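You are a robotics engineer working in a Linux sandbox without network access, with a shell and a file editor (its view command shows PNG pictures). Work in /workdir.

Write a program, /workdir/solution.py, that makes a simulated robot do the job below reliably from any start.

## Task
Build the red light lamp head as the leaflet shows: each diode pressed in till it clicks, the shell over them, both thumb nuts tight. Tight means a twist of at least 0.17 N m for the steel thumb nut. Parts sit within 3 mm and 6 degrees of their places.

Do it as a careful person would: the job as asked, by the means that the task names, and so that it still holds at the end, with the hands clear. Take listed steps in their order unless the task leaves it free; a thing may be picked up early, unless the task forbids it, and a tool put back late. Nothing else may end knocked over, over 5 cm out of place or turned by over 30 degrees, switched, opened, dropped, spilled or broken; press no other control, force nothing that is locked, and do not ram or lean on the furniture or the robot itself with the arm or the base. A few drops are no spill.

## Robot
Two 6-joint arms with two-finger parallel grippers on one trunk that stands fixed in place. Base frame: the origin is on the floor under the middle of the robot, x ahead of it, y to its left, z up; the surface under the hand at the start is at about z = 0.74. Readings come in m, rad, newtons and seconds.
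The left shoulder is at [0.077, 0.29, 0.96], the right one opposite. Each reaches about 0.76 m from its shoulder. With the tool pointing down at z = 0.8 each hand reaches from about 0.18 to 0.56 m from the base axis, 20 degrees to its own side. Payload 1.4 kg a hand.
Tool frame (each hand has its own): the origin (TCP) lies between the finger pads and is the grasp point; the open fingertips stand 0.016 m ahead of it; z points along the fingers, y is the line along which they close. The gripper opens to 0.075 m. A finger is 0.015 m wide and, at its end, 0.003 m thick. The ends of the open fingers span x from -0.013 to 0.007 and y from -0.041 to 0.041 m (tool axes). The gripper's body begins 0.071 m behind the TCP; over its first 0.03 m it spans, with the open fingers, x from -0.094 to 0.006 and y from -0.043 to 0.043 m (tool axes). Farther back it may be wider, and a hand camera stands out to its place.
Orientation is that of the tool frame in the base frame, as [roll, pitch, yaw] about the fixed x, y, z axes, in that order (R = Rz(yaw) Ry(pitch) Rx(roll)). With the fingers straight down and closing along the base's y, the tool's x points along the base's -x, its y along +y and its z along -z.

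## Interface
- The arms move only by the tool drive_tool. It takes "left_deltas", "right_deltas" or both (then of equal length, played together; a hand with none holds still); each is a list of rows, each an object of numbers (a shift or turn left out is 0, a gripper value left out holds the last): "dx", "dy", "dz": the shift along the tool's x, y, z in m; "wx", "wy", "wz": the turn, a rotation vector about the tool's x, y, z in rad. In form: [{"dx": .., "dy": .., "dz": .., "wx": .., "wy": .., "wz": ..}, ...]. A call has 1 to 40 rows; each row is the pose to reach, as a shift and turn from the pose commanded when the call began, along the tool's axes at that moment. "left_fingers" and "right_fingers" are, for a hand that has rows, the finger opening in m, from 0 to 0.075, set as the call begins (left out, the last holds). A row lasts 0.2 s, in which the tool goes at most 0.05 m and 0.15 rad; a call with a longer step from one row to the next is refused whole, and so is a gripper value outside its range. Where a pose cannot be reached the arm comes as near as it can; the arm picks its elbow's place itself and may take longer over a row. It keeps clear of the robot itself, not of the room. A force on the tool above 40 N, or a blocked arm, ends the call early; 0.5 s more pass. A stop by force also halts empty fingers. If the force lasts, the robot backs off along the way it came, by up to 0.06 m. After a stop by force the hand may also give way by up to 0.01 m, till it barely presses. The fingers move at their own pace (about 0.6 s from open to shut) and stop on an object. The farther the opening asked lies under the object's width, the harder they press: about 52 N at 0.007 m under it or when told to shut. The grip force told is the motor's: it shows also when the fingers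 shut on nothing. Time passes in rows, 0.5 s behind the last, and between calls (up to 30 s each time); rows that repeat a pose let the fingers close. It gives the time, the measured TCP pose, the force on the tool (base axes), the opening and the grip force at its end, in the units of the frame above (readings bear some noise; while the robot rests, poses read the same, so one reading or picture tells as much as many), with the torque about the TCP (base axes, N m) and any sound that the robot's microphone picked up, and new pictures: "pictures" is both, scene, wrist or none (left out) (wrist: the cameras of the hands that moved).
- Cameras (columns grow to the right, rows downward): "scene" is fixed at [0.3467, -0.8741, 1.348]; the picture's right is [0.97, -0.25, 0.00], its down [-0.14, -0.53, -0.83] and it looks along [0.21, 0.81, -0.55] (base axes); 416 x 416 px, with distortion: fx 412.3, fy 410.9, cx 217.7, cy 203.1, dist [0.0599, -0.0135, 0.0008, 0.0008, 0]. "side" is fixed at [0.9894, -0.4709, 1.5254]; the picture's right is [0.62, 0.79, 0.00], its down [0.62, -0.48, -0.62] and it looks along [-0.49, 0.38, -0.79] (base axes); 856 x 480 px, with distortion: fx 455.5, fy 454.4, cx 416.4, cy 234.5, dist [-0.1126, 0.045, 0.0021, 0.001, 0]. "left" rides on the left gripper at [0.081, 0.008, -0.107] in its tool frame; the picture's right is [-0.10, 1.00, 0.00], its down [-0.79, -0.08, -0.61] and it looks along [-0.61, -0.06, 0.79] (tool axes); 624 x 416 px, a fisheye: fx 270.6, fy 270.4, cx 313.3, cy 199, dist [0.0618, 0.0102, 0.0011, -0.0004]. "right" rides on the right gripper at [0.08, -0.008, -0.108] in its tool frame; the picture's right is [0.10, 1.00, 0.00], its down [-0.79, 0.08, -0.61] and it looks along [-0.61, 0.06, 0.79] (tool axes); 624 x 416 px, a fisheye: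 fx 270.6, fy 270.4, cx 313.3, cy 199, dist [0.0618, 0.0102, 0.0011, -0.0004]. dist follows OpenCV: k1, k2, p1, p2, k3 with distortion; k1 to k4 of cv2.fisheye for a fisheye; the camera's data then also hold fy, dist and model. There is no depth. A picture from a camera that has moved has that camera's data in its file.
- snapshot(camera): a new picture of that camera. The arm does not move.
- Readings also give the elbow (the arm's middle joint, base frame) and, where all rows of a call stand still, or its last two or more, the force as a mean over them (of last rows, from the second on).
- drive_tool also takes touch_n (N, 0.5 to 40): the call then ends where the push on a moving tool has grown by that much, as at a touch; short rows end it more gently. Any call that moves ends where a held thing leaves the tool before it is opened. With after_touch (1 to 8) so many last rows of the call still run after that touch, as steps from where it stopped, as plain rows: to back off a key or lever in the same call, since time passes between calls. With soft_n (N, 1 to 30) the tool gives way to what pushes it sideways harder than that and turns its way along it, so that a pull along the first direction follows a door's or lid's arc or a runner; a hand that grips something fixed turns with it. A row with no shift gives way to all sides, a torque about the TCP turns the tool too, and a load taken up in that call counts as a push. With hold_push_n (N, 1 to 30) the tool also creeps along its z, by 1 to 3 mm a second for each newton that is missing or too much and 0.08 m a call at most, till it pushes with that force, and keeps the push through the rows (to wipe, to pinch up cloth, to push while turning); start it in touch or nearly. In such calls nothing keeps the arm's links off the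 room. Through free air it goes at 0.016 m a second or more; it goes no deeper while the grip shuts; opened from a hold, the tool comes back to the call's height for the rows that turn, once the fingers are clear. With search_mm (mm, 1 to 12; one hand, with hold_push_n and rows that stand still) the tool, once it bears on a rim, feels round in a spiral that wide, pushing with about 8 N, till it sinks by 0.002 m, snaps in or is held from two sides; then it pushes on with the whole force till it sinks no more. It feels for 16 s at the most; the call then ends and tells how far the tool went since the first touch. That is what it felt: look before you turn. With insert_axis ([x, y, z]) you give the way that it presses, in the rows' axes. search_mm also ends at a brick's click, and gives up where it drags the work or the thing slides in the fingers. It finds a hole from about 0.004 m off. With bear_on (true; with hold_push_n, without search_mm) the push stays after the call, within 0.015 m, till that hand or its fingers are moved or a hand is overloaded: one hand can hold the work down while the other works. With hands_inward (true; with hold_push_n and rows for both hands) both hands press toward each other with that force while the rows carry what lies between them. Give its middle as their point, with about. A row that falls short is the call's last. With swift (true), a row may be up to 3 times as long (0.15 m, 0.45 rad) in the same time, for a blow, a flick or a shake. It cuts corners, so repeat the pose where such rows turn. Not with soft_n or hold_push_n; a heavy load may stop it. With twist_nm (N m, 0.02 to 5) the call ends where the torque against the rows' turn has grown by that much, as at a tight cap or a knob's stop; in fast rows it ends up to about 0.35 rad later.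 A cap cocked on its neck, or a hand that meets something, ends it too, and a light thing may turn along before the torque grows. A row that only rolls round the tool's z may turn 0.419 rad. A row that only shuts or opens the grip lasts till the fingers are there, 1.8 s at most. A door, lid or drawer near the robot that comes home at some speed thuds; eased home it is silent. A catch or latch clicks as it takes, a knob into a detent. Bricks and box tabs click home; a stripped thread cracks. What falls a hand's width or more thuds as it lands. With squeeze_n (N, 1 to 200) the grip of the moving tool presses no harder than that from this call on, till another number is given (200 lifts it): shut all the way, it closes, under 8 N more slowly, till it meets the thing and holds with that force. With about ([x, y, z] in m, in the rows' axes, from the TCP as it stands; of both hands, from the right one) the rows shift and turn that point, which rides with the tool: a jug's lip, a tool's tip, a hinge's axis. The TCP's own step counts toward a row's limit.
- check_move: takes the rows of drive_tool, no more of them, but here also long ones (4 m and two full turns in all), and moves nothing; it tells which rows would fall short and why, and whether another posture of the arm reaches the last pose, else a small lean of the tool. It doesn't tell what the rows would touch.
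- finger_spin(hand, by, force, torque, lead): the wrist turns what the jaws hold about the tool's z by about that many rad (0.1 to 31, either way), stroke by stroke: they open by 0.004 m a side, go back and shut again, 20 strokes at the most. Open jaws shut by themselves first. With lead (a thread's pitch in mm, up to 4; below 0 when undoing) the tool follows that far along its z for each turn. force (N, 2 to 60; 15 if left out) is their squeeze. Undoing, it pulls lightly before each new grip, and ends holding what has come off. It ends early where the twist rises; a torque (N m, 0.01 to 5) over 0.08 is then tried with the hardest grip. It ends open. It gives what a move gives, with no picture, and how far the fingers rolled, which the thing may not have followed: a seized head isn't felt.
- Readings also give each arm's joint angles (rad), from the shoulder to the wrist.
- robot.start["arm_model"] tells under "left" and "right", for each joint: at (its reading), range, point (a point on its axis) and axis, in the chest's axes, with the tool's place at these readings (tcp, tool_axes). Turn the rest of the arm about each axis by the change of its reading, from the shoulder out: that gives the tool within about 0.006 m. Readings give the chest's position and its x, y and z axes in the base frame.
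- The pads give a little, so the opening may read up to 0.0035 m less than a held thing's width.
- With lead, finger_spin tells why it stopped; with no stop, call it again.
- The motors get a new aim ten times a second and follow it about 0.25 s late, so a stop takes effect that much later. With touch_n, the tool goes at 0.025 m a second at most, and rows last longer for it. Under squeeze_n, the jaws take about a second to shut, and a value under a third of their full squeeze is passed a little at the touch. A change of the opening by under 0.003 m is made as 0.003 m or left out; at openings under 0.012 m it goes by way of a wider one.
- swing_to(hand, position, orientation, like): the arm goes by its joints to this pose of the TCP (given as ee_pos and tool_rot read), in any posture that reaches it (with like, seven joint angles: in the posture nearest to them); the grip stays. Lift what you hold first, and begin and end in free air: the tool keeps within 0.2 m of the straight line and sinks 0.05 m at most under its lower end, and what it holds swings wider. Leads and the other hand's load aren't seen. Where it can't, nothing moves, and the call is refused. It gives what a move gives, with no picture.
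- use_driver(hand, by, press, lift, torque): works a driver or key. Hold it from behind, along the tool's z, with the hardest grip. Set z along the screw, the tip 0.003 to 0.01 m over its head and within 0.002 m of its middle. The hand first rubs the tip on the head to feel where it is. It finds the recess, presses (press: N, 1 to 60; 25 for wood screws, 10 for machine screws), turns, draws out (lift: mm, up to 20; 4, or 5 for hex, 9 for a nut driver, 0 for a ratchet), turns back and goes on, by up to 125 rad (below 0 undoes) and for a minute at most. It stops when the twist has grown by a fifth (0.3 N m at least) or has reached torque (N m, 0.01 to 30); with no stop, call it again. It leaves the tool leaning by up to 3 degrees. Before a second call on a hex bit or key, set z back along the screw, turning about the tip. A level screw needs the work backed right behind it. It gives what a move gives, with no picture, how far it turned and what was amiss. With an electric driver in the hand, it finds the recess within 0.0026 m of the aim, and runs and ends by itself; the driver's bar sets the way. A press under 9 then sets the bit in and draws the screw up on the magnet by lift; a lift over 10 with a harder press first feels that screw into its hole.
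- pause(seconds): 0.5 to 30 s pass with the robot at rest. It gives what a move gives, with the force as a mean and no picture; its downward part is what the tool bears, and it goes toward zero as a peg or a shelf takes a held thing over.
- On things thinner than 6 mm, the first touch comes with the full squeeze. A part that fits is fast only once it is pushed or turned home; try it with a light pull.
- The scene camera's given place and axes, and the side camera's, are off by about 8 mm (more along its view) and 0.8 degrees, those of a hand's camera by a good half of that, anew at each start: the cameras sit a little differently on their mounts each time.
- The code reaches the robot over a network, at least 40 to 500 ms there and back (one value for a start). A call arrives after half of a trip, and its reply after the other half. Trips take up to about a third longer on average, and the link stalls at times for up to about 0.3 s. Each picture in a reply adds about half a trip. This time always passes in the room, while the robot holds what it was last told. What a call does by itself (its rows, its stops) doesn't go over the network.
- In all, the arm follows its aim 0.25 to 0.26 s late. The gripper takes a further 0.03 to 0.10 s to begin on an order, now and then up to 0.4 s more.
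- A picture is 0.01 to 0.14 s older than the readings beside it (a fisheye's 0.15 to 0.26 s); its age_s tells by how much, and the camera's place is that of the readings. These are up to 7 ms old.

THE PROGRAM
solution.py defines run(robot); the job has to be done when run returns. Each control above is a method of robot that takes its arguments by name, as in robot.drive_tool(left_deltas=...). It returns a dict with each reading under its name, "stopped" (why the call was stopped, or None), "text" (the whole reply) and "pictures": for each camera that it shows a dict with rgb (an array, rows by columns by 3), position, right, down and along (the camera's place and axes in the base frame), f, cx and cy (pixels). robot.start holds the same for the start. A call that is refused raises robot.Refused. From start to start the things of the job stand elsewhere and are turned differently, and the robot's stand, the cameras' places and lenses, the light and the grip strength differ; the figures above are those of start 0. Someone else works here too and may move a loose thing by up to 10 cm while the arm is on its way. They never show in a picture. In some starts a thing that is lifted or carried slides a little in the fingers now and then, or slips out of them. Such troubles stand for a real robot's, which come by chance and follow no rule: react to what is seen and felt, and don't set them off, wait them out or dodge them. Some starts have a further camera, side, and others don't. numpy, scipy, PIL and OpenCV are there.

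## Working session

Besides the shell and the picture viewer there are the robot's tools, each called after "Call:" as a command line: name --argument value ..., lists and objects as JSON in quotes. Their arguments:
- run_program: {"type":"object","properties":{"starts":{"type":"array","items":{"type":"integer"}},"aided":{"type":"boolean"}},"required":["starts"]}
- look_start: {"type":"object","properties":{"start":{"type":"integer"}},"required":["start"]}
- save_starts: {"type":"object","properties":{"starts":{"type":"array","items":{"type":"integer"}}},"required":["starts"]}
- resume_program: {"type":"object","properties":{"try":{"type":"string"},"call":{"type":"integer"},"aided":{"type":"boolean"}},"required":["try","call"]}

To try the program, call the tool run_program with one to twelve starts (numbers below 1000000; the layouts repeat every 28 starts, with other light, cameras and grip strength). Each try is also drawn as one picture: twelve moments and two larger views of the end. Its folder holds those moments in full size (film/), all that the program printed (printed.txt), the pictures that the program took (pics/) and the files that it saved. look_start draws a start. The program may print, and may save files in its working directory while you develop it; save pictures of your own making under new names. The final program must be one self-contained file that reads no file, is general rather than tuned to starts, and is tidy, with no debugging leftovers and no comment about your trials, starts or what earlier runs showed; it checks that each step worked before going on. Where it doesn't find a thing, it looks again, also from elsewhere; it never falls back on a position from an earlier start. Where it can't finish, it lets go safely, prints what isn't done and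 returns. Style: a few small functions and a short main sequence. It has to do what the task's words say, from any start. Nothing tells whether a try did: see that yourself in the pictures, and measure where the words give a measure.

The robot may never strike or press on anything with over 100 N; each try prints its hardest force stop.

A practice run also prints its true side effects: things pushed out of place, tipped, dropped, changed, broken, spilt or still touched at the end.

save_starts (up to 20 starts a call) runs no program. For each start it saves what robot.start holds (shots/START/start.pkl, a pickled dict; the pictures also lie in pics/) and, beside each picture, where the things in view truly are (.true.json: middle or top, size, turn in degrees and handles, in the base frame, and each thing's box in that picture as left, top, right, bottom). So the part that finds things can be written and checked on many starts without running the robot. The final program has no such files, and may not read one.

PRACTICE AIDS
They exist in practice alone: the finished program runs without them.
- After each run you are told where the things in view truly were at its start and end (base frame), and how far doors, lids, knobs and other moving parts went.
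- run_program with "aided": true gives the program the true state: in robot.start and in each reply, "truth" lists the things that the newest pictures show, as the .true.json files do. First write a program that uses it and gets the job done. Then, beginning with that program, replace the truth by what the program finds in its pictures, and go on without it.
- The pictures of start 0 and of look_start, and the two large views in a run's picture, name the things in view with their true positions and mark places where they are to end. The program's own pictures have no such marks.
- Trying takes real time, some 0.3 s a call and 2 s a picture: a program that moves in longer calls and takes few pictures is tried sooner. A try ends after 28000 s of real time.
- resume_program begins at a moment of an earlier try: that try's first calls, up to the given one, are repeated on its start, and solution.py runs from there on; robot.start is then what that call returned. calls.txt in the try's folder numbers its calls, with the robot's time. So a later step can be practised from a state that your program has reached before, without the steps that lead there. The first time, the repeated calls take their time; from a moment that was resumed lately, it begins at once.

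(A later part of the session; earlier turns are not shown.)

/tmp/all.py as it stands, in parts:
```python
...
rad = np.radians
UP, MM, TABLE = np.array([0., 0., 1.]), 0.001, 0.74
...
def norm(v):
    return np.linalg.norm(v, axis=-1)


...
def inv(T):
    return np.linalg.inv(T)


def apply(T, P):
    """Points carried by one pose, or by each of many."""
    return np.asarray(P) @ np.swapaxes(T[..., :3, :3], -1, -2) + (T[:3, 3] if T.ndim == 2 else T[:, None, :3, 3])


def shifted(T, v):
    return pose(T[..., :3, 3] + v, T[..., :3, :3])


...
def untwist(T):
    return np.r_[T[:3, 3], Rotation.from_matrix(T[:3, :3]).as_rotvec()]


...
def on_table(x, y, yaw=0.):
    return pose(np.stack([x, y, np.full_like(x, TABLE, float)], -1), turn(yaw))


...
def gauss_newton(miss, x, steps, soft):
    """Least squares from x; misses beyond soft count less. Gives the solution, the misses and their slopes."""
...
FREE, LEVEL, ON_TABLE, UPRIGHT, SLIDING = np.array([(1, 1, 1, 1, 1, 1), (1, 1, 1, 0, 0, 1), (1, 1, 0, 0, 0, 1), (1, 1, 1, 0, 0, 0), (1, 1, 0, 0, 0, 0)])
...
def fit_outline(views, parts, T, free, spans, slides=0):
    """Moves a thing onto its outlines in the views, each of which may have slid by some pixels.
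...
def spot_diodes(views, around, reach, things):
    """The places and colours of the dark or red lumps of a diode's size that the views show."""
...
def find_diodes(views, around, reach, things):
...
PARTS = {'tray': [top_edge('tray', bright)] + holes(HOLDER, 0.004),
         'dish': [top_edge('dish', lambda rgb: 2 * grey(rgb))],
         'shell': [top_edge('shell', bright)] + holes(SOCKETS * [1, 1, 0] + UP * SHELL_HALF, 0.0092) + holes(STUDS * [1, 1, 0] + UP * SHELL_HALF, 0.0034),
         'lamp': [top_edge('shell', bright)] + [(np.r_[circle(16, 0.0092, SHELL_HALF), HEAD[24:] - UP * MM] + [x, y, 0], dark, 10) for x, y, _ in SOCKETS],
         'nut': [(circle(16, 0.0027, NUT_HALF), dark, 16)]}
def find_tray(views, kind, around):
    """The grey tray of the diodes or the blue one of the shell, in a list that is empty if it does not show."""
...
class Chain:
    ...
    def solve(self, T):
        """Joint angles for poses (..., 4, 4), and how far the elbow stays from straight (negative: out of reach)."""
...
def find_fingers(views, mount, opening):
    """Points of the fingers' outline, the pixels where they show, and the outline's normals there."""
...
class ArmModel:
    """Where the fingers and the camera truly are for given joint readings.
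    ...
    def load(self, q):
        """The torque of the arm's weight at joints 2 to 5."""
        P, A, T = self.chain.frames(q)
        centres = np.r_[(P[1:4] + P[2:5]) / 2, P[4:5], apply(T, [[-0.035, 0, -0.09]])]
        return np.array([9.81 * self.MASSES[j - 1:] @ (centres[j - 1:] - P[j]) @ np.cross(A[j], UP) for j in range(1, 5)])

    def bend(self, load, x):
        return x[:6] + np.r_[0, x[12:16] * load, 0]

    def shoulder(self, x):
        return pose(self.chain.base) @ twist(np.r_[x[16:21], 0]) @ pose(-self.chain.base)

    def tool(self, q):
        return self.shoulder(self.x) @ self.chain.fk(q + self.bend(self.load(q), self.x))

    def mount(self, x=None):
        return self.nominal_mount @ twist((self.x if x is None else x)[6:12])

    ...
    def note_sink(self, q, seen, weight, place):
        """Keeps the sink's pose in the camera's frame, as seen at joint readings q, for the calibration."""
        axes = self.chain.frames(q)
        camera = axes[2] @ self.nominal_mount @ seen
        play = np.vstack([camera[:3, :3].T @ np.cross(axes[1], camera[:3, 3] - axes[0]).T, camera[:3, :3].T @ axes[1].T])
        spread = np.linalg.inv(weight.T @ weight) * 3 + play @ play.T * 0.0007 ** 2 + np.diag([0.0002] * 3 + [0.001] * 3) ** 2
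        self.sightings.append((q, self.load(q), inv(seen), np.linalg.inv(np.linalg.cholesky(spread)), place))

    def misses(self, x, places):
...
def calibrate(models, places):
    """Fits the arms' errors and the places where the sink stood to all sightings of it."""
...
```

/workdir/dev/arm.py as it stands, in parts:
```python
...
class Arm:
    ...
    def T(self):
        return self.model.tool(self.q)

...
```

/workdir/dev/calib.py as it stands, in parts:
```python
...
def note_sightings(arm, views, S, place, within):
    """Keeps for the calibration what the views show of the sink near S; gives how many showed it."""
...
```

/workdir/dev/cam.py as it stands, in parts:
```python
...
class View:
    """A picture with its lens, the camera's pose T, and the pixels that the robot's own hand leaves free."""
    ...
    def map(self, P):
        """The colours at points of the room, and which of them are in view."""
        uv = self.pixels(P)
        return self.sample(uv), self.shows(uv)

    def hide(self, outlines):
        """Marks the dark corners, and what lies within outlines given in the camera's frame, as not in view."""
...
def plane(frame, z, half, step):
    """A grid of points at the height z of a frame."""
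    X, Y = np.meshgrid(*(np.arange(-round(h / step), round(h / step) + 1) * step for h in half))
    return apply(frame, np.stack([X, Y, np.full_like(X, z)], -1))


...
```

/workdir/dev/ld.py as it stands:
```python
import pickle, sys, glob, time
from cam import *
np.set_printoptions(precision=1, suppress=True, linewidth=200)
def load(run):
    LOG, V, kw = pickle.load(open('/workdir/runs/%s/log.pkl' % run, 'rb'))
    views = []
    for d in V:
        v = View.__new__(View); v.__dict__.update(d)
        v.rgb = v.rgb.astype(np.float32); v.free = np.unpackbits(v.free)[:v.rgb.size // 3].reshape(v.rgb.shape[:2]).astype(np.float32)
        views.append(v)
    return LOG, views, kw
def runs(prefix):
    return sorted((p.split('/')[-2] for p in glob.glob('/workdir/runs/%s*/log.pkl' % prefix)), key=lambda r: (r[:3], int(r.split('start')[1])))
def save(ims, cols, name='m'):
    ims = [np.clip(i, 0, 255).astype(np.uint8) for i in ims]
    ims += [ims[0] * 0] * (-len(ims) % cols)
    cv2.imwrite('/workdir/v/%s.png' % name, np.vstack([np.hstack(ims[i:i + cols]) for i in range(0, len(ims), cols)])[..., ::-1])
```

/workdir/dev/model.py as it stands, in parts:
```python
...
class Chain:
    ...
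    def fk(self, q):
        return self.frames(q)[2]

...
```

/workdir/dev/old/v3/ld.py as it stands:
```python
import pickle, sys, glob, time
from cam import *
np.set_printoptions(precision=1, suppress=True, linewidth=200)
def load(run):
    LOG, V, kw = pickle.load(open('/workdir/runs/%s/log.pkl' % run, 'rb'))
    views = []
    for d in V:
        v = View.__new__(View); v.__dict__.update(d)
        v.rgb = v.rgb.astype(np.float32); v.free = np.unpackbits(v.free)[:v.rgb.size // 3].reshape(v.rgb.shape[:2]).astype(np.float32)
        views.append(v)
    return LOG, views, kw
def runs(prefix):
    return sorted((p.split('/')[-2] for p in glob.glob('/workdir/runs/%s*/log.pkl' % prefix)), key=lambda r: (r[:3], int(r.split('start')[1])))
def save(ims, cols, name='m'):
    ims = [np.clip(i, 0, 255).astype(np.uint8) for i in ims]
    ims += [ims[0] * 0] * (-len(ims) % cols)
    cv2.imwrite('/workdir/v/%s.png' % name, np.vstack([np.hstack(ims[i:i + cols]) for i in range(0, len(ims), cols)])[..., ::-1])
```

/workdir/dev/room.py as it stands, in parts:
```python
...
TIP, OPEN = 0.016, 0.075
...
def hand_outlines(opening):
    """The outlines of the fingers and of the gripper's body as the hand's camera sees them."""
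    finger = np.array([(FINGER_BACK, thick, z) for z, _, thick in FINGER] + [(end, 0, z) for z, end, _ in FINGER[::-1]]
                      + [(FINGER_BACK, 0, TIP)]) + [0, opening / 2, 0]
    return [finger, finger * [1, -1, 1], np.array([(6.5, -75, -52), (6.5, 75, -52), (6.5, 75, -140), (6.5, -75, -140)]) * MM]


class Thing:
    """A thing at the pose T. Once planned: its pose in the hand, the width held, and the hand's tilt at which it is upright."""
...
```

View /workdir/v/m.png

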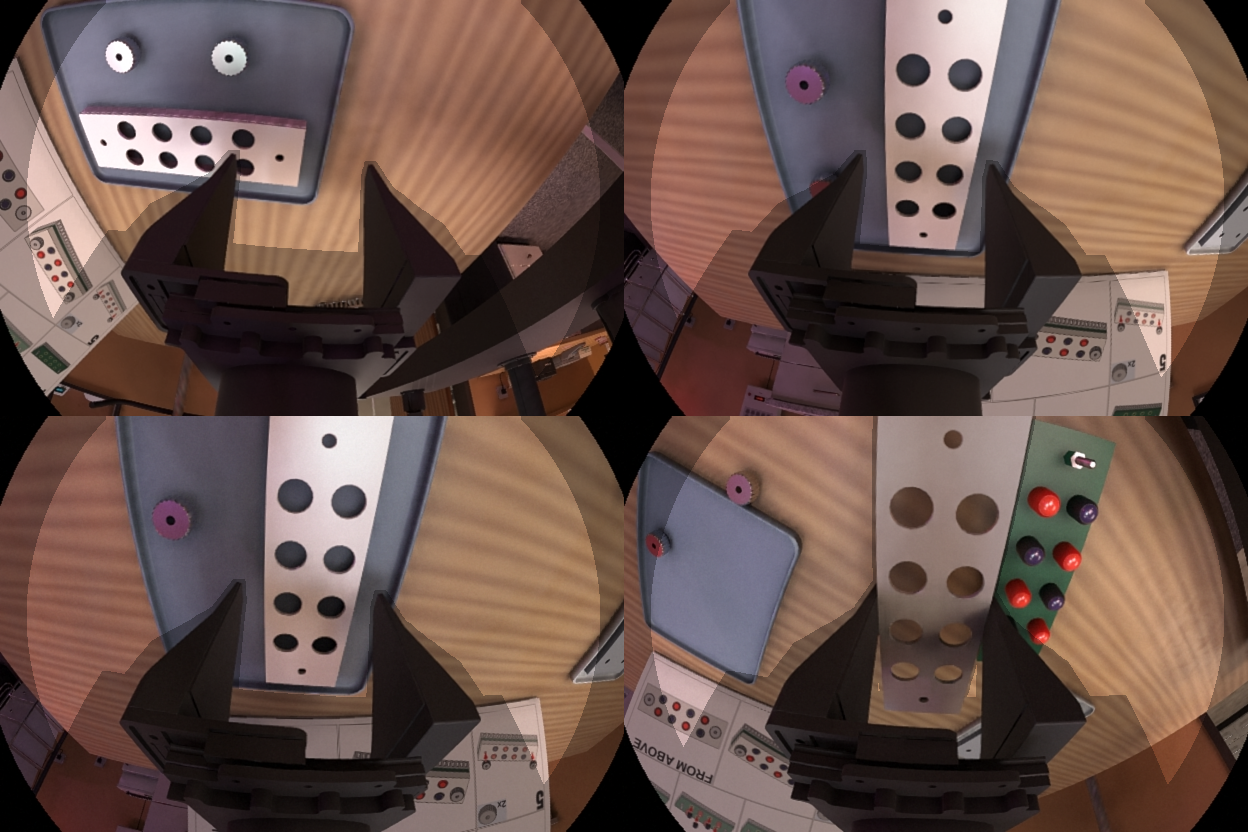

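```bash
cd /workdir && cut -c1-330 runs/028_start5/notes.txt | grep -v '^tray\|^dish\|^nut\|^shell' | head -70
```

```text
cal [7, 1] [np.float64(0.7), np.float64(0.47)] [ 467.1 -244.3] -11.289557933557106
cal [7, 3] [np.float64(0.79), np.float64(1.12)] [ 461.2 -241.1] -10.981700164435903
cal [8, 2] [np.float64(0.84), np.float64(0.57)] [ 464.7 -244.1] -11.079598533618345
cal [8, 6] [np.float64(0.82), np.float64(0.91)] [ 463.2 -244. ] -11.470821467429031
survey t=347 [('r', 426, 96, 745, 0.94), ('b', 554, -18, 756, 0.9), ('r', 554, 27, 758, 0.77), ('r', 323, 6, 749, 0.57)]
   take: seen shift [ 0.   0.  -0.3] miss [ 0.3  0.1 -0.4  0.   0.  -0.3] F [-1.2  0.4  0.4]
   down: miss [-1.3  0.7 -0.3 -0.4 -0.7 -0.1] dz 0.3 F [-0.4 -0.2 -1.5]
bench [258.4 -38.8 740. ] 100.06560189857895 1.23
recal [(12, 0.97), (10, 1.13)]
d0 t=460 v96 red [325.6   3.1 747.9] tilt 90 az -13 m 0.93 tries 0 ('true', [-12.4, 2.1, -0.1], 90)
   plan left lean 90 at [ 0.  0. 12.] w 0.016 0.014 tilt -0 roll -1 cost 6.6 of 6.7
   take: seen shift [-0.7  0.  -0.1] miss [-0.1 -0.5 -0.2  0.4 -0.2  0.2] F [-0.6 -0.9  0.5]
   stage at [340. 120.] heading -105 option 2 cost 0.4
   down: miss [ 0.7  0.6  0.6  0.1  0.1 -0.2] dz -0.6 F [1.5 1.1 0.6]
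d0 t=496 v99 red [338.5 118.1 748.2] tilt 90 az 75 m 0.92 tries -2 ('true', [-12.5, 2.1, 0.2], 90)
   plan left lean -38 at [ 1.2  0.  14.4] w 0.016 0.014 tilt 52 roll -0 cost 2.6 of 2.7
   take: seen shift [ 0.   0.  -0.1] miss [ 0.4  0.  -0.5  0.2  0.1  0.1] F [-0.2  1.1 -0.1]
   stage at [340. 100.] heading -90 option 0 cost 0.3
   down: miss [ 1.5 -0.4 -2.  -0.1 -0.1  0.1] dz 2.5 F [ 0.5 -1.2 -0.2]
d0 t=526 v102 red [340.6  99.4 751.9] tilt 0 az 0 m 0.98 tries -2 ('true', [-12.4, 2.4, -1.1], 0)
   plan left lean 0 at [ 0.  0. 15.] w 0.016 0.014 tilt -0 roll 0 cost 0.8 of 0.9
   take: seen shift [-0.5  0.2 -0.1] miss [ 0.2 -0.2 -0.2  0.   0.1 -0.2] F [-0.1 -0.4  0.9]
   hover miss [-0.2 -0.   0.8 -0.1  0.1 -0.1] true offset [ 0.1  0.4 12. ] 0
   [t=564.9 d0] ['the left tool went since the first touch: [-0.0003, 0.0, -0.0028]']
   pressed [-1.7 -1.9  0.7] F [1.8 0.1 9.7]
   [t=567.1 d0] ['heard: snap']
   pressed again [-4.  -0.3 -6. ] F [ 2.9  4.4 27.4]
DONE 0 real 531
d3 t=585 v108 red [426.3  94.3 747.8] tilt 90 az -89 m 0.88 tries 0 ('true', [-12.7, 3.3, -0.2], 90)
   plan left lean 90 at [ 3.  0. 12.] w 0.016 0.014 tilt -0 roll -1 cost 6.6 of 6.7
   take: seen shift [ 0.   0.9 -0.2] miss [-0.3 -0.1  0.5 -0.1 -0.4 -0. ] F [-0.2  1.4  0.3]
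   stage at [360. 120.] heading -105 option 2 cost 0.6
   down: miss [-0.3 -0.1 -0.3  0.   0.1  0.1] dz 0.3 F [-0.1  0.5  1.7]
d3 t=623 v111 red [360.9 120.5 748.2] tilt 90 az 75 m 0.89 tries -2 ('true', [-13.1, 2.5, 0.2], 90)
   plan left lean -40 at [ 1.1  0.  14.3] w 0.016 0.014 tilt 50 roll -0 cost 2.6 of 2.7
   take: seen shift [ 0.2  0.1 -0.1] miss [ 0.2 -0.  -0.2  0.1  0.1 -0. ] F [ 0.2 -0.3  0. ]
   stage at [300. 100.] heading 15 option 0 cost 0.3
   down: miss [-1.   0.2 -0.6  0.  -0.   0.1] dz -0.2 F [-0.3 -0.4 -0.1]
d3 t=654 v114 red [302.5 100.9 752.4] tilt 0 az 0 m 0.98 tries -2 ('true', [-12.5, 2.9, -0.6], 0)
   plan left lean 0 at [ 0.  0. 15.] w 0.016 0.014 tilt -0 roll 0 cost 0.8 of 0.9
   take: seen shift [-0.5 -0.5  0.1] miss [-0.2 -0.4 -0.1 -0.1 -0.3  0.1] F [ 0.8 -0.6  0.4]
   hover miss [ 0.3 -0.1 -0.2  0.1 -0.1 -0.1] true offset [ 0.4  0.6 13. ] 0
   [t=677.4 d3] ['the left tool went since the first touch: [0.0, -0.0006, -0.0056]', 'heard: snap', 'stopped in row 7 (left hand): it sank and bears again, or is held from two sides']
   pressed [-0.7 -0.6 -1.6] F [ 1.3 -1.   6.5]
DONE 3 real 627
   not found
survey t=729 [('r', 561, 29, 756, 1.01), ('b', 562, -18, 757, 0.91), ('r', 446, -50, 752, 0.89), ('b', 489, 58, 748, 0.61)]
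   not found
survey t=810 [('b', 342, -98, 747, 0.99), ('r', 560, 26, 757, 0.95), ('b', 559, -20, 758, 0.98), ('b', 484, 57, 752, 0.83), ('r', 443, -51, 753, 0.77)]
   not found
survey t=899 [('b', 561, -18, 756, 1.0), ('r', 559, 27, 755, 1.02), ('r', 572, 24, 740, 0.87), ('r', 239, -66, 765, 0.95), ('b', 572, -15, 747, 0.68)]
   not found
```

```bash
cd /workdir && cut -c1-260 runs/028_start2/notes.txt | tail -22
```

```text
DONE 2 real 718
d5 t=737 v103 black [399.9 189.6 757.8] tilt 24 az -20 m 0.58 tries 0 ('true', [4.9, 1.6, 1.8], 26)
   plan left lean 0 at [ 0.  0. 15.] w 0.016 0.014 tilt -24 roll -1 cost 0.8 of 1.7
   take: seen shift [-0.9  1.6 -0.1] miss [-0.1 -0.2  0.2 -0.1  0.1  0.1] F [ 1.2 -1.4  0.1]
   stage at [320.  80.] heading -45 option 1 cost 0.1
   down: miss [-0.5  0.6 -0.9  0.3 -0.3  0.1] dz 0.9 F [-0.1 -0.5  0.7]
d5 t=767 v106 black [319.6  80.3 753.4] tilt 0 az 0 m 0.95 tries -2 ('true', [3.6, 0.3, 0.4], 0)
   plan left lean 0 at [ 0.  0. 15.] w 0.016 0.014 tilt -0 roll 0 cost 0.8 of 0.9
   take: seen shift [-0.3  0.5 -0.1] miss [-0.2 -0.3 -0.6  0.  -0.1  0.2] F [ 0.5  0.5 -0.2]
   hover miss [ 0.   0.2 -0.2 -0.1  0.  -0. ] true offset [ 1.   0.1 12. ] 0
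   [t=786.3 d5] ['the left tool went since the first touch: [0.0, 0.0004, -0.0054]', 'heard: snap', 'stopped in row 7 (left hand): it sank and bears again, or is held from two sides']
   pressed [-1.   0.7 -0.6] F [ 0.8 -0.5  4.7]
DONE 5 real 775
d6 t=805 v112 black [568.  126.6 758.9] tilt 0 az 0 m 0.94 tries 0 ('true', [5.0, 0.6, -0.1], 0)
   plan left lean 0 at [ 0.  0. 15.] w 0.016 0.014 tilt -0 roll 0 cost 0.8 of 1.5
   take: seen shift [-2.7 -1.5 -0.3] miss [ 0.4  0.2 -0.4 -0.   0.   0.1] F [-0.4  0.3  1.1]
   hover miss [ 0.2 -0.1  0.   0.2  0.2 -0.2] true offset [-1.6 -2.5 16. ] 0
   [t=841.8 d6] ['the left tool went since the first touch: [0.0, 0.0003, 0.0]']
   pressed [-2.  -0.5  1.5] F [-0.5  2.   8.4]
   pressed again [-4.7  0.9 -2.8] F [ 3.   5.4 28.3]
   pressed again [-4.6  1.9 -5.9] F [ 3.2  5.6 29.3]
   pressed again [-5.   2.6 -8.9] F [ 1.1  3.7 29.6]
```

```bash
cd /workdir && ls runs/028_start5/pics | tail -32 | tr '\n' ' '; python3 - <<'E'
import json,glob
for f in glob.glob('/workdir/shots/5/pics/*scene*.true.json'):
    d=json.load(open(f))
    for t in (d if isinstance(d,list) else d.get('things',d)): print(t['name'],t['centre'],t.get('tilt'))
E
```

```text
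454_left.json 454_left.png 457_left.json 457_left.png 459_left.json 459_left.png 461_left.json 461_left.png 463_left.json 463_left.png 465_left.json 465_left.png 468_right.json 468_right.png 470_right.json 470_right.png 472_right.json 472_right.png 474_right.json 474_right.png 476_right.json 476_right.png 479_right.json 479_right.png 482_left.json 482_left.png 484_left.json 484_left.png 486_left.json 486_left.png 488_left.json 488_left.png lamp heat sink [0.471, -0.247, 0.767] 0
lamp shell [0.498, -0.381, 0.751] 0
red diode [0.439, 0.091, 0.748] 90
black diode [0.351, -0.1, 0.748] 90
black diode [0.512, 0.091, 0.748] 90
red diode [0.449, -0.054, 0.752] 90
red diode [0.338, 0.001, 0.748] 90
black diode [0.495, 0.055, 0.756] 36
black diode [0.564, -0.023, 0.759] 0
red diode [0.564, 0.023, 0.759] 0
steel thumb nut [0.498, -0.441, 0.751] 0
steel thumb nut [0.572, -0.452, 0.751] 0
diode tray [0.495, 0.0, 0.746] 0
shell tray [0.498, -0.409, 0.746] 0
```

View /workdir/runs/028_start5/film.png

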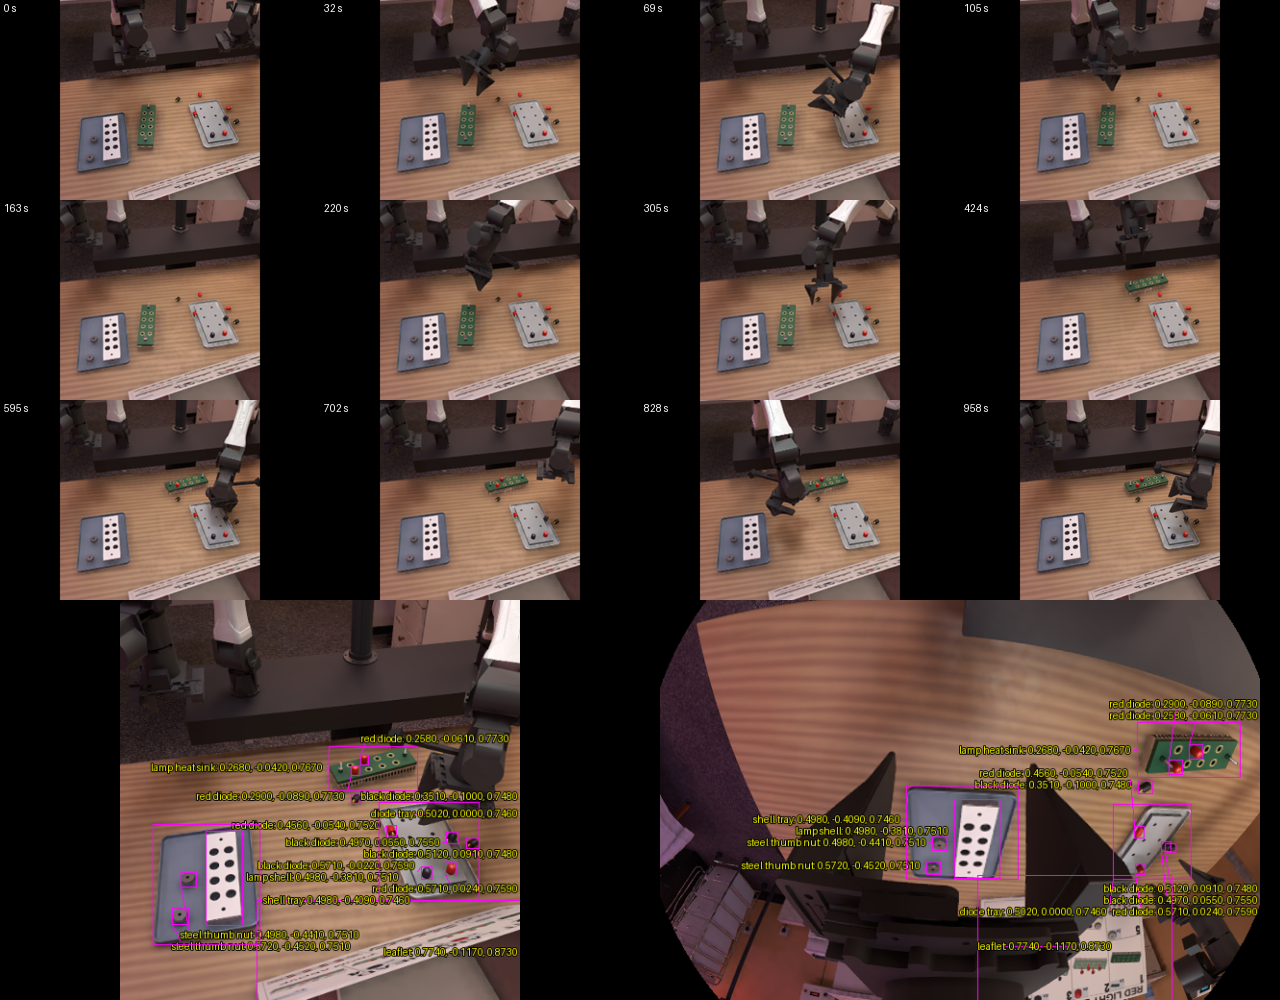

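```bash
cd /workdir && grep -n "snapshot" runs/028_start5/calls.txt | awk '$2>675 && $2<745' | head -8 | tr '\n' ';'; grep -c snapshot runs/028_start5/calls.txt; ls runs/028_start5/pics/*.png | wc -l;  ls runs/028_start5/pics/*.png | awk 'NR>=120 && NR<=135' | xargs -n1 basename | tr '\n' ' '; awk '$4=="snapshot"{n++; if ($2>675 && $2<705) print n, $0}' runs/028_start5/calls.txt
```

```text
334:334 686.9 s snapshot;336:336 691.2 s snapshot;338:338 695.7 s snapshot;340:340 702.6 s snapshot;342:342 707.2 s snapshot;344:344 711.0 s snapshot;346:346 716.4 s snapshot;348:348 720.1 s snapshot;175
179
321_left.png 323_left.png 325_left.png 341_left.png 343_left.png 345_left.png 357_left.png 359_left.png 361_left.png 369_left.png 374_left.png 380_left.png 382_left.png 384_left.png 387_left.png 389_left.png 127 334 686.9 s snapshot
128 336 691.2 s snapshot
129 338 695.7 s snapshot
130 340 702.6 s snapshot
```

```bash
cd /workdir && python3 - <<'E'
import cv2,numpy as np,glob
f=sorted(glob.glob('runs/028_start5/pics/*.png'))
ims=[cv2.imread(x) for x in f[130:133]]; print(f[130:133])
cv2.imwrite('v/m.png',np.vstack([np.hstack(ims[:2]),np.hstack([ims[2],ims[2]*0])]))
E
```

```text
['runs/028_start5/pics/380_left.png', 'runs/028_start5/pics/382_left.png', 'runs/028_start5/pics/384_left.png']
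```

View /workdir/v/m.png

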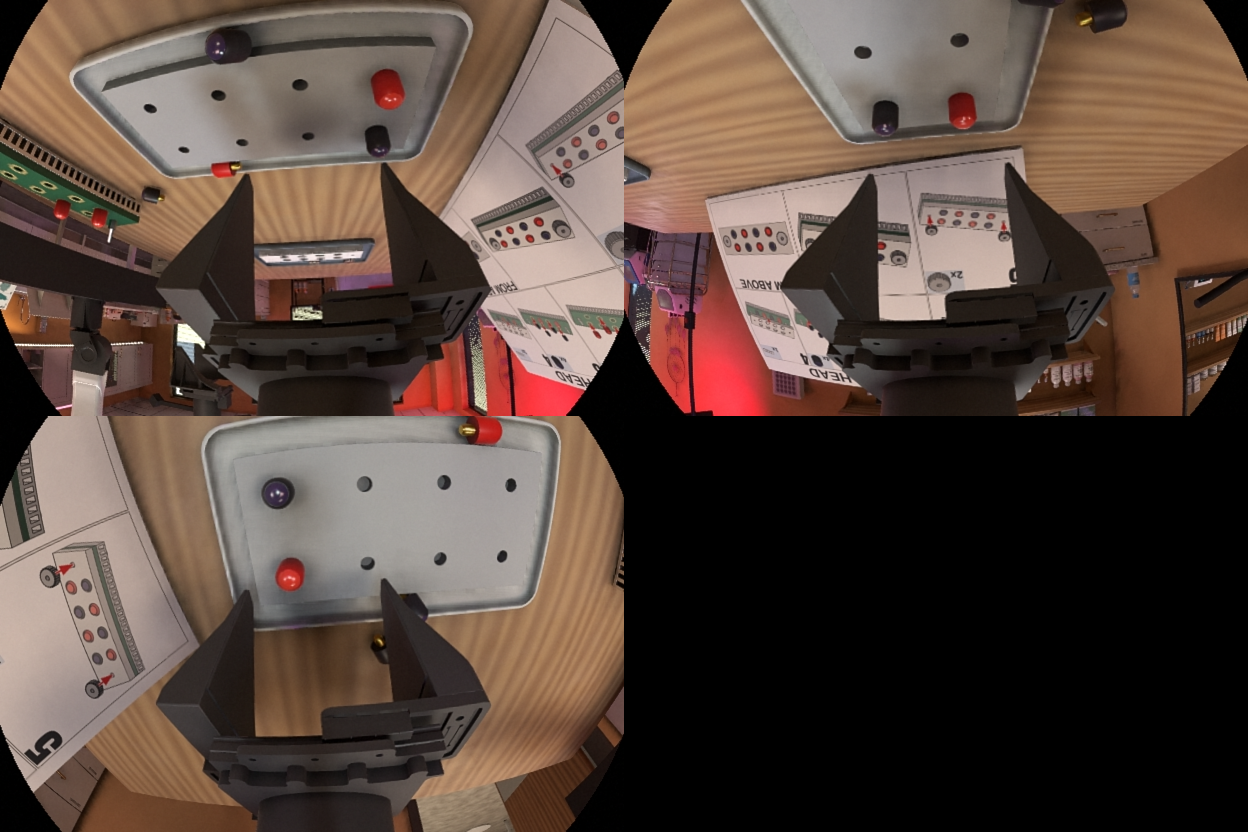

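```bash
cd /workdir/dev && cat /workdir/runs/028_start5/pics/380_left.json | head -c 600; echo; cat > a11.py <<'E'
import json,glob,pickle,builtins
from ld import *
builtins.say=print
from handle import *
start = pickle.load(open('/workdir/shots/5/start.pkl','rb'))
M={s:ArmModel(start,s) for s in ('left','right')}
files=sorted(glob.glob('/workdir/runs/028_start5/pics/*.png'))
def view(f):
    side=f.split('_')[-1][:-4]
    if side not in M: return None
    pic=dict(start['pictures'][side]); j=json.load(open(f[:-3]+'json'))
    for k in ('position','right','down','along'): pic[k]=j[k]
    pic['rgb']=cv2.imread(f)[...,::-1]
    v=View(pic); m=M[side]; v.side=side
    v.q=m.chain.solve(v.T@inv(m.nominal_mount))[0]
    return v
def place(v):
    m=M[v.side]; v.T=m.tool(v.q)@m.mount(); v.hide(apply(inv(m.mount()),P) for P in hand_outlines(OPEN)); return v
print([(i,f.split('/')[-1][:-4]) for i,f in enumerate(files)][60:112])
E
python3 a11.py
```

```text
{"position": [0.5423, 0.1177, 0.8687], "right": [0.9938, -0.0277, 0.1081], "down": [-0.1109, -0.3634, 0.925], "along": [0.0137, -0.9313, -0.3641], "f": 270.6, "cx": 313.3, "cy": 199.0, "fy": 270.4, "dist": [0.0618, 0.0102, 0.0011, -0.0004], "model": "fisheye", "age_s": 0.181}
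[(60, '136_left'), (61, '138_left'), (62, '140_left'), (63, '142_left'), (64, '145_scene'), (65, '146_side'), (66, '147_right'), (67, '148_left'), (68, '150_right'), (69, '152_right'), (70, '155_right'), (71, '157_right'), (72, '159_right'), (73, '162_right'), (74, '164_right'), (75, '166_right'), (76, '170_left'), (77, '172_left'), (78, '174_left'), (79, '176_left'), (80, '178_left'), (81, '180_left'), (82, '183_left'), (83, '185_left'), (84, '187_left'), (85, '189_left'), (86, '192_left'), (87, '194_left'), (88, '196_left'), (89, '199_left'), (90, '202_right'), (91, '204_right'), (92, '207_right'), (93, '209_right'), (94, '211_right'), (95, '213_right'), (96, '216_right'), (97, '218_right'), (98, '233_right'), (99, '235_right'), (100, '237_right'), (101, '240_right'), (102, '242_right'), (103, '245_left'), (104, '247_left'), (105, '250_left'), (106, '252_left'), (107, '254_left'), (108, '256_left'), (109, '258_left'), (110, '275_left'), (111, '277_left')]
```

```bash
cd /workdir/dev && sed -i '$d' a11.py && cat >> a11.py <<'E'
V=[view(f) if 68<=i<112 or 130<=i<148 else None for i,f in enumerate(files)]
class A: pass
arms={}
for s in M:
    a=A(); a.model=M[s]; arms[s]=a
own={'right':[place(v) for v in V[68:76]],'left':[place(v) for v in V[76:84]]}
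S=on_table(0.465,-0.244,rad(-11))
for s in M: M[s].fingers=find_fingers(own[s],M[s].nominal_mount,0.075)
models=[M['right'],M['left']]
for within in (0.07,0.012,0.004):
    for m in models: m.sightings=[]
    print([note_sightings(arms[s],own[s],S,0,within) for s in ('right','left')]); S,=calibrate(models,[S])
print(S[:2,3]*1e3, [(m.x-m.GUESS)/m.SPREAD for m in models])
sv=[place(v) for v in V[84:96]]
things=[Thing('sink',S)]+find_tray(sv,'tray',(0.5,0.1))+find_tray(sv,'dish',(0.5,-0.33))
print([(p*1e3,c) for p,c in spot_diodes(sv,(0.42,-0.09),(0.25,0.48),things)])
S2=on_table(0.2584,-0.0388,rad(100.06))
print([note_sightings(arms[s],[place(v) for v in vs],S2,1,0.008) for s,vs in (('right',V[99:103]),('left',V[103:107]))])
_,S2=calibrate(models,[S,S2]); print(S2[:2,3]*1e3, [(m.x-m.GUESS)/m.SPREAD for m in models])
iv=[place(v) for v in V[130:133]]
print([(p*1e3,c) for p,c in spot_diodes(iv,(0.554,0.027),(0.07,0.07),things)])
for d in find_diodes(iv,(0.554,0.027),(0.07,0.07),things): print(d.colour,d.at*1e3,d.match)
ims=[v.map(plane(on_table(0.5,0.0),0.022,(0.16,0.14),0.001))[0] for v in iv+sv[:9]]
save(ims,4)
E
python3 a11.py
```

```text
[8, 4]
[8, 6]
[8, 6]
[ 462.2 -243.3] [array([ 0.3,  0.3,  0. ,  0.2, -0.1, -0.7, -0.3,  0.6,  1.1,  1.1,  0.6,  0.5, -2.6, -0.6,  0.4,  0.3, -0.4,  0.3,  0.2, -0.2, -0.9]), array([-0.3,  0.2,  0. ,  2.6,  0.3, -1.4, -0.3, -0.4, -1.8, -1.6, -0.2, -0.3,  0.1, -0.2, -1.2, -0.5,  0.4, -0.3, -0.2, -0.4, -0.5])]
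tray 0.82 0.46 [481.2   5.4]
dish 0.85 0.76 [ 490.7 -405.8]
[(array([ 474., -392.,  758.]), 'black'), (array([ 474., -364.,  758.]), 'black'), (array([ 508., -392.,  758.]), 'black'), (array([ 508., -364.,  758.]), 'black'), (array([ 440., -366.,  758.]), 'black'), (array([ 540., -392.,  758.]), 'black'), (array([ 440., -392.,  758.]), 'black'), (array([ 540., -364.,  758.]), 'black'), (array([438., -48., 758.]), 'red'), (array([552., -18., 753.]), 'black'), (array([246., 390., 762.]), 'black'), (array([312., 390., 762.]), 'black'), (array([330.,   4., 748.]), 'red'), (array([326., 388., 762.]), 'black'), (array([552.,  26., 762.]), 'red'), (array([260., 388., 762.]), 'black'), (array([340., 390., 762.]), 'black'), (array([422.,  94., 753.]), 'red'), (array([354., 388., 762.]), 'black'), (array([368., 386., 762.]), 'black')]
[4, 4]
[256.4 -40. ] [array([ 0.3,  0.3,  0. ,  0.2, -0.1, -0.7, -0.3,  0.6,  1.1,  1.1,  0.5,  0.5, -1.8, -0.8,  0.8,  1.1, -0.4,  0. ,  0.1,  0.2, -1.1]), array([-0.2,  0.3, -0.2,  2.7,  0.1, -0.9, -0.2, -0.4, -1.8, -1.7, -0.5, -0.3, -0.3, -0.2, -0.2,  0.1,  0.4, -0. , -0.3,  1.2, -1.1])]
[(array([500.,  97., 758.]), 'black'), (array([580.,  29., 748.]), 'red'), (array([580., -21., 748.]), 'black'), (array([500.,  73., 758.]), 'black'), (array([578.,  43., 762.]), 'red'), (array([580.,  -1., 762.]), 'black'), (array([502.,  59., 748.]), 'black'), (array([514.,  71., 762.]), 'black'), (array([590.,  51., 753.]), 'black'), (array([588., -33., 748.]), 'black'), (array([566.,  33., 758.]), 'red'), (array([570., -11., 758.]), 'black'), (array([486.,  59., 748.]), 'black')]
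```

View /workdir/v/m.png

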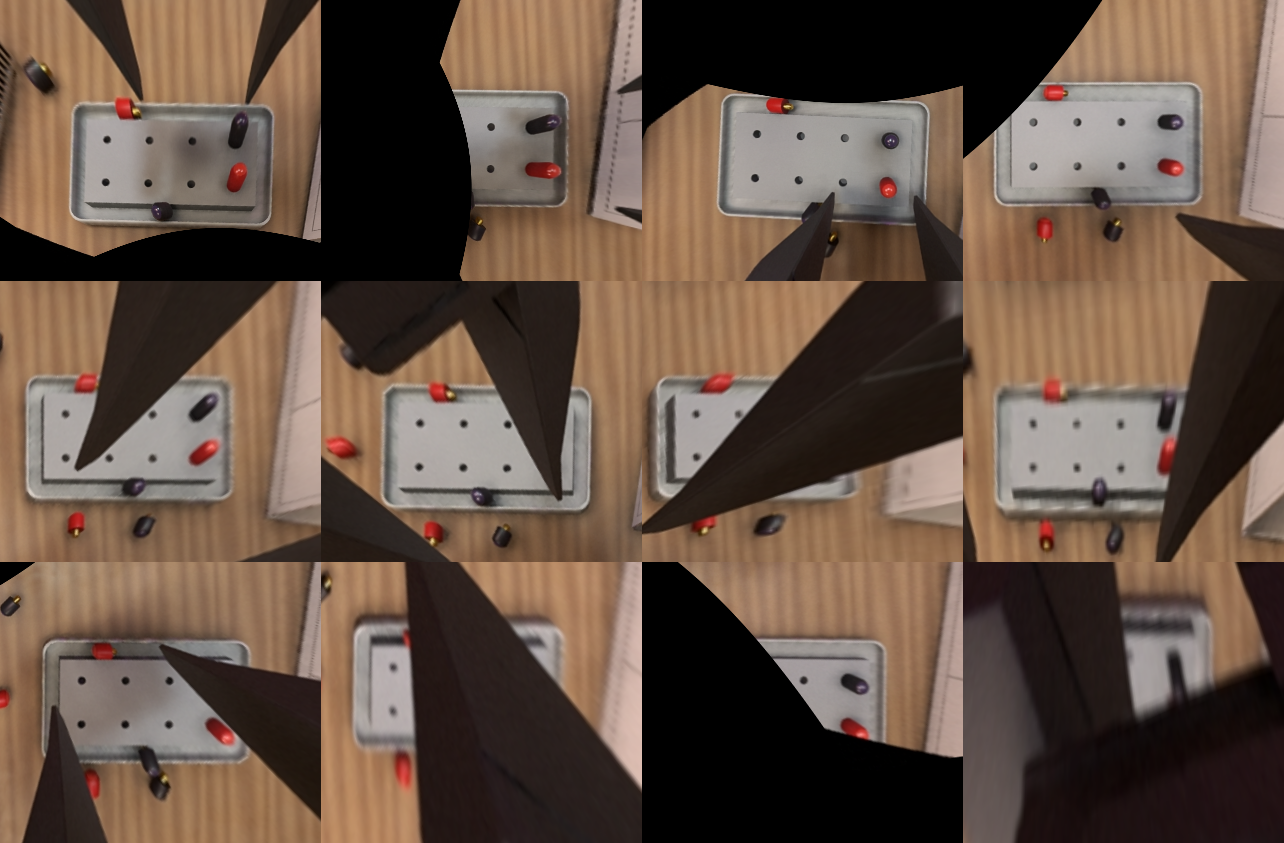

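```bash
cd /workdir/dev && cat >> a11.py <<'E'
print('----')
for v in own['left']+V[103:107]: print('cal', np.degrees(v.q))
tr=on_table(0.490,0.002)
for v in iv+[place(v) for v in V[133:139]]+sv[:6]:
    best=(0,)
    for dx in np.arange(-40,41,10):
      for dy in np.arange(-30,31,10):
        m,T,_=fit_outline([v],PARTS['tray'],shifted(tr,[dx*MM,dy*MM,0]),ON_TABLE,(6,4))
        if m>best[0]: best=(m,T)
    m,T,_=fit_outline([v],PARTS['tray'],best[1],FREE,(6,4,3,2,2))
    print(np.degrees(v.q), '%.2f'%m, untwist(inv(tr)@T)*[1e3,1e3,1e3,57,57,57])
E
python3 a11.py | sed -n '/----/,$p'; sed -n 325,340p /workdir/runs/028_start5/calls.txt
```

```text
----
cal [ 43.4  49.   59.4  39.4  55.5 -43.7]
cal [ 47.8  58.9  51.9  33.4  79.3 -29.8]
cal [60.3 65.4 32.9 42.7 95.3 -8.6]
cal [48.7 42.3 75.8  8.9 92.1 -3.9]
cal [40.  65.4 40.5 31.5 74.9 -2.7]
cal [61.6 53.6 61.  19.8 96.9 -2. ]
cal [ 51.9  51.3  64.3  35.5 112.3  52.1]
cal [35.4 55.5 57.7 53.3 64.1 95.2]
cal [ 54.5  46.1  70.9  60.7  57.8 -81.5]
cal [ 53.    9.6 123.2  12.2  89.2  -2.4]
cal [31.3 31.2 89.4 72.9 74.3 68.3]
cal [ 61.3  53.2  42.9  82.4  99.9 108.5]
[ 28.7  65.5  42.3  51.7  65.6 -54.4] 0.60 [18.  11.5  1.4 -0.2 -0.6  1.9]
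[ 33.1  59.3  56.1  30.4 106.7  30.9] 0.37 [ 4.6  3.9 -1.2  0.4  0.   0.8]
[ 19.3  75.   30.3  66.2  80.9 113.1] 0.46 [-18.3  15.7   2.4  -0.5  -0.9   2.6]
[31.5 35.4 81.1 59.3 88.7 10.5] 0.69 [-3.2  2.2  1.6  0.1  0.6  0.2]
[ 25.7  58.1  48.1  67.9  91.9 -97.1] 0.59 [13.8 12.   1.4 -0.7 -0.3  1.5]
[ -3.2  23.9 102.1  45.   81.5 -58.8] 0.02 [30.   9.8  0.   0.3 -0.   1.1]
[ 34.2  43.3  66.3  66.2  94.4 101.7] 0.73 [ 0.4  2.1 -1.2  0.   0.1  0.6]
[ 35.1 -16.6 134.3  40.3 101.8  37.1] 0.67 [-4.   5.9  1.9  0.2  0.1  0.6]
[14.2 48.8 63.  43.8 93.7 13.2] 0.43 [ 2.1  4.2 -1.1  0.   0.5  0.6]
[32.4 38.3 67.6 68.1 96.7 86.7] 0.68 [-8.9  3.  -2.3 -0.2  0.5 -0.1]
[24.6 22.5 96.1 49.5 89.2 -3.3] 0.61 [-12.    4.1  -1.7  -0.3   0.9  -0.1]
[  22.1   60.3   39.9   74.2   89.4 -103.1] 0.67 [ 9.  14.4 -0.2 -0.5 -0.1  1. ]
[ 29.7  -4.5 137.   30.7  95.5  29.2] 0.26 [-14.9   3.9   0.2   0.7  -0.5   0.8]
[  0.5  25.3  84.7  64.1  74.8 -87. ] 0.64 [-13.8   4.9  -2.4  -1.1   0.7  -0.4]
[ 42.2  59.7  42.5  73.1  92.6 104.6] 0.74 [ 2.1  4.4  0.1 -0.2  0.7  0.5]
325 670.6 s drive_tool
326 671.6 s drive_tool
327 672.6 s drive_tool
328 672.9 s snapshot
329 677.4 s drive_tool
330 679.5 s drive_tool
331 681.1 s drive_tool
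332 683.1 s drive_tool
333 686.6 s drive_tool
334 686.9 s snapshot
335 690.9 s drive_tool
336 691.2 s snapshot
337 695.4 s drive_tool
338 695.7 s snapshot
339 702.4 s drive_tool
340 702.6 s snapshot
```

```bash
cd /workdir/dev && cat >> a11.py <<'E'
print('====')
m=M['left']; places=[S,S2,on_table(0.483,0.004),on_table(0.49,0.004)]
print('before', [np.round(norm(r),1) for r in m.misses(m.x,places)[:6*len(m.sightings)].reshape(-1,6)])
W=np.diag(1/np.r_[0.0007,0.0007,0.001,0.005,0.005,0.003])
for k,v in enumerate(iv+[place(v) for v in V[133:139]]+sv[:6]):
    best=(0,)
    for dx in np.arange(-20,31,10):
      for dy in np.arange(-10,31,10):
        mm,T,_=fit_outline([v],PARTS['tray'],shifted(tr,[dx*MM,dy*MM,0]),ON_TABLE,(6,4))
        if mm>best[0]: best=(mm,T)
    mm,T,_=fit_outline([v],PARTS['tray'],best[1],FREE,(6,4,3,2,2))
    if mm>0.42: m.note_sink(v.q, inv(v.T)@T, W, 3 if k<9 else 2); print(k, end=' ')
x0=m.x.copy()
for _ in range(2): places=calibrate(models,places)
print([p[:2,3]*1e3 for p in places])
print((x0-m.GUESS)/m.SPREAD); print((m.x-m.GUESS)/m.SPREAD)
print('after', [np.round(norm(r),1) for r in m.misses(m.x,places)[:6*len(m.sightings)].reshape(-1,6)])
E
python3 a11.py | sed -n '/====/,$p' | sed 's/np.float64//g'
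```

```text
====
before [(1.5), (1.2), (5.5), (3.0), (1.7), (7.6), (1.5), (2.3), (3.5), (1.5)]
0 2 3 4 6 7 8 9 10 11 13 14 [array([ 461.7, -243.5]), array([255.9, -39.8]), array([483.5,   7. ]), array([489.2,   8.3])]
[-0.2  0.3 -0.2  2.7  0.1 -0.9 -0.2 -0.4 -1.8 -1.7 -0.5 -0.3 -0.3 -0.2 -0.2  0.1  0.4 -0.  -0.3  1.2 -1.1]
[-0.2  0.1 -0.2  2.7  0.1 -0.9 -0.3 -0.4 -1.8 -1.8 -0.1 -0.3  0.3 -0.  -0.1 -0.1  0.4  0.  -0.4  1.5 -1. ]
after [(1.1), (1.7), (4.9), (2.8), (1.0), (8.4), (1.4), (3.1), (2.2), (1.5), (15.1), (16.7), (4.0), (12.4), (3.2), (2.6), (3.5), (1.7), (1.7), (16.0), (2.6), (7.4)]
```

```bash
cd /workdir/dev && cat > a12.py <<'E'
import json,glob,pickle,builtins
from ld import *
from model import *
for st in (3,4,2):
    LOG,V,kw=load('028_start%d'%st)
    start = pickle.load(open('/workdir/shots/%d/start.pkl'%st,'rb'))
    M={s:ArmModel(start,s) for s in ('left','right')}
    files=[f for f in sorted(glob.glob('/workdir/runs/028_start%d/pics/*.json'%st), key=lambda f:int(f.split('/')[-1].split('_')[0])) if f.endswith(('left.json','right.json'))][2:]
    d=[]
    for f,v in zip(files,V):
        j=json.load(open(f)); m=M[v.side]
        d.append(norm((m.chain.fk(v.q)@m.nominal_mount)[:3,3]-j['position'])*1e3)
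    print(st,len(files),len(V),np.array(d)[:60], [json.load(open(f))['age_s'] for f in files[:5]])
    del V
E
python3 a12.py; python3 - <<'E'
import json,glob
f=sorted(glob.glob('/workdir/runs/028_start5/pics/*.json'))
print([json.load(open(x))['age_s'] for x in f[130:140]])
E
```

```text
3 192 192 [0.7 0.3 1.2 1.2 1.  0.6 0.9 0.5 1.1 1.5 1.8 0.7 1.5 0.2 0.8 1.2 1.5 1.4 0.6 2.  0.5 1.4 0.8 0.8 0.1 0.7 1.3 0.4 0.9 0.4 1.4 0.8 1.2 1.3 0.7 0.8 1.6 1.5 0.4 0.9 1.1 1.  0.3 0.4 1.2 0.9 1.3 1.2 0.9
 0.5 0.7 0.4 1.2 0.7 0.3 0.9 0.7 1.2 0.6 0.7] [0.225, 0.215, 0.207, 0.22, 0.218]
4 137 137 [0.3 0.8 1.2 1.4 1.2 1.3 0.3 1.5 0.9 1.2 1.5 0.9 1.  0.7 1.3 0.3 1.1 0.5 1.3 0.8 1.3 1.3 1.  1.  0.4 0.9 0.9 1.5 1.3 1.8 1.4 0.4 0.6 0.6 0.6 1.3 0.5 1.1 1.5 1.2 1.5 1.3 1.3 1.  0.4 1.4 0.7 1.2 0.8
 0.5 0.4 0.8 0.7 0.6 1.2 1.6 0.6 1.6 0.8 1.2] [0.189, 0.213, 0.183, 0.17, 0.178]
2 116 116 [0.3 0.4 0.4 1.  0.8 1.2 0.5 2.1 1.6 1.2 1.8 0.3 2.1 1.3 0.7 1.4 1.9 1.3 1.6 0.6 0.3 1.7 0.1 1.  0.6 1.4 1.  0.3 1.7 0.9 0.5 0.8 0.3 1.  0.8 1.1 0.5 1.5 1.8 0.7 1.  1.1 1.4 1.8 0.3 0.4 1.3 0.9 0.6
 0.8 0.8 1.5 0.3 1.6 1.4 1.2 0.5 0.5 0.4 1.5] [0.199, 0.254, 0.215, 0.207, 0.209]
[0.181, 0.196, 0.173, 0.173, 0.166, 0.183, 0.169, 0.173, 0.182, 0.189]
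```

```bash
cd /workdir/dev && cat >> a11.py <<'E'
print('####')
np.set_printoptions(precision=2)
for q,load,unseen,W,k in m.sightings:
    f=lambda d: np.r_[W@untwist(unseen@inv(m.chain.fk(q+d+m.bend(load,m.x))@m.mount())@inv(m.shoulder(m.x))@places[k]), d/0.02]
    d=gauss_newton(f,np.zeros(6),3,100)[0]
    print(k,np.degrees(q).round(0),np.degrees(d), load)
E
python3 a11.py | sed -n '/####/,$p'
```

```text
####
0 [ 43.  49.  59.  39.  56. -44.] [-0.03  0.04  0.01 -0.03 -0.05 -0.16] [12.23  5.8   0.72  0.22]
0 [ 48.  59.  52.  33.  79. -30.] [ 0.06 -0.14  0.13 -0.01  0.01 -0.02] [13.17  5.89  0.83  0.05]
0 [49. 42. 76.  9. 92. -4.] [-0.17 -0.01  0.01 -0.14  0.08 -0.14] [11.82  6.09  1.15 -0.01]
0 [62. 54. 61. 20. 97. -2.] [-0.14  0.15 -0.14 -0.15 -0.13 -0.12] [12.87  6.02  1.02 -0.05]
0 [ 52.  51.  64.  35. 112.  52.] [-0.02  0.01 -0.02 -0.09 -0.06 -0.02] [12.31  5.67  0.68 -0.13]
0 [35. 55. 58. 53. 64. 95.] [ 0.09 -0.27  0.56  0.05 -0.39 -0.25] [12.37  5.36  0.34  0.28]
1 [ 54.  46.  71.  61.  58. -81.] [-0.01  0.1  -0.2   0.22  0.06 -0.01] [11.14  5.01  0.05  0.23]
1 [ 53.  10. 123.  12.  89.  -2.] [ 0.27 -0.12  0.1   0.05  0.21  0.13] [6.68 5.26 0.8  0.  ]
1 [31. 31. 89. 73. 74. 68.] [-0.16  0.01  0.12 -0.25 -0.13 -0.16] [ 8.93  4.52 -0.36  0.19]
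1 [ 61.  53.  43.  82. 100. 109.] [ 0.25 -0.13  0.33 -0.15  0.37  0.31] [11.92  5.11  0.06 -0.03]
3 [ 29.  66.  42.  52.  66. -54.] [ 1.35 -0.73  1.64  0.77 -0.18  0.28] [13.31  5.56  0.48  0.16]
3 [ 19.  75.  30.  66.  81. 113.] [ 0.45  1.35 -2.71 -1.63  0.05 -0.4 ] [13.56  5.34  0.24  0.14]
3 [31. 35. 81. 59. 89. 10.] [-0.33 -0.04  0.39 -0.42  0.09  0.33] [9.94 5.02 0.05 0.02]
3 [ 26.  58.  48.  68.  92. -97.] [ 1.43 -0.49  1.03  0.78  0.27  0.69] [12.48  5.25  0.16 -0.08]
3 [ 34.  43.  66.  66.  94. 102.] [-0.28 -0.43  0.41  0.2  -0.    0.  ] [11.02  5.19  0.12  0.02]
3 [ 35. -17. 134.  40. 102.  37.] [-0.12  0.62 -0.01 -0.58 -0.11  0.23] [ 3.03  5.46  0.51 -0.07]
3 [14. 49. 63. 44. 94. 13.] [-0.12 -0.68  0.83  0.08  0.05  0.02] [12.01  5.61  0.56 -0.02]
2 [32. 38. 68. 68. 97. 87.] [-0.15 -0.15  0.11  0.19 -0.01  0.04] [10.52  5.25  0.15 -0.  ]
2 [25. 23. 96. 50. 89. -3.] [ 0.06  0.05  0.05 -0.2   0.23  0.27] [8.43 5.17 0.25 0.  ]
2 [  22.   60.   40.   74.   89. -103.] [ 1.64 -0.4   1.13  0.88 -0.15  0.57] [12.64  5.25  0.16 -0.05]
2 [  0.  25.  85.  64.  75. -87.] [ 0.51 -0.29 -0.03  0.03  0.48  0.91] [8.85 5.22 0.15 0.08]
2 [ 42.  60.  43.  73.  93. 105.] [ 0.69 -0.45  1.01  0.3  -0.03  0.29] [12.58  5.23  0.14  0.04]
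```

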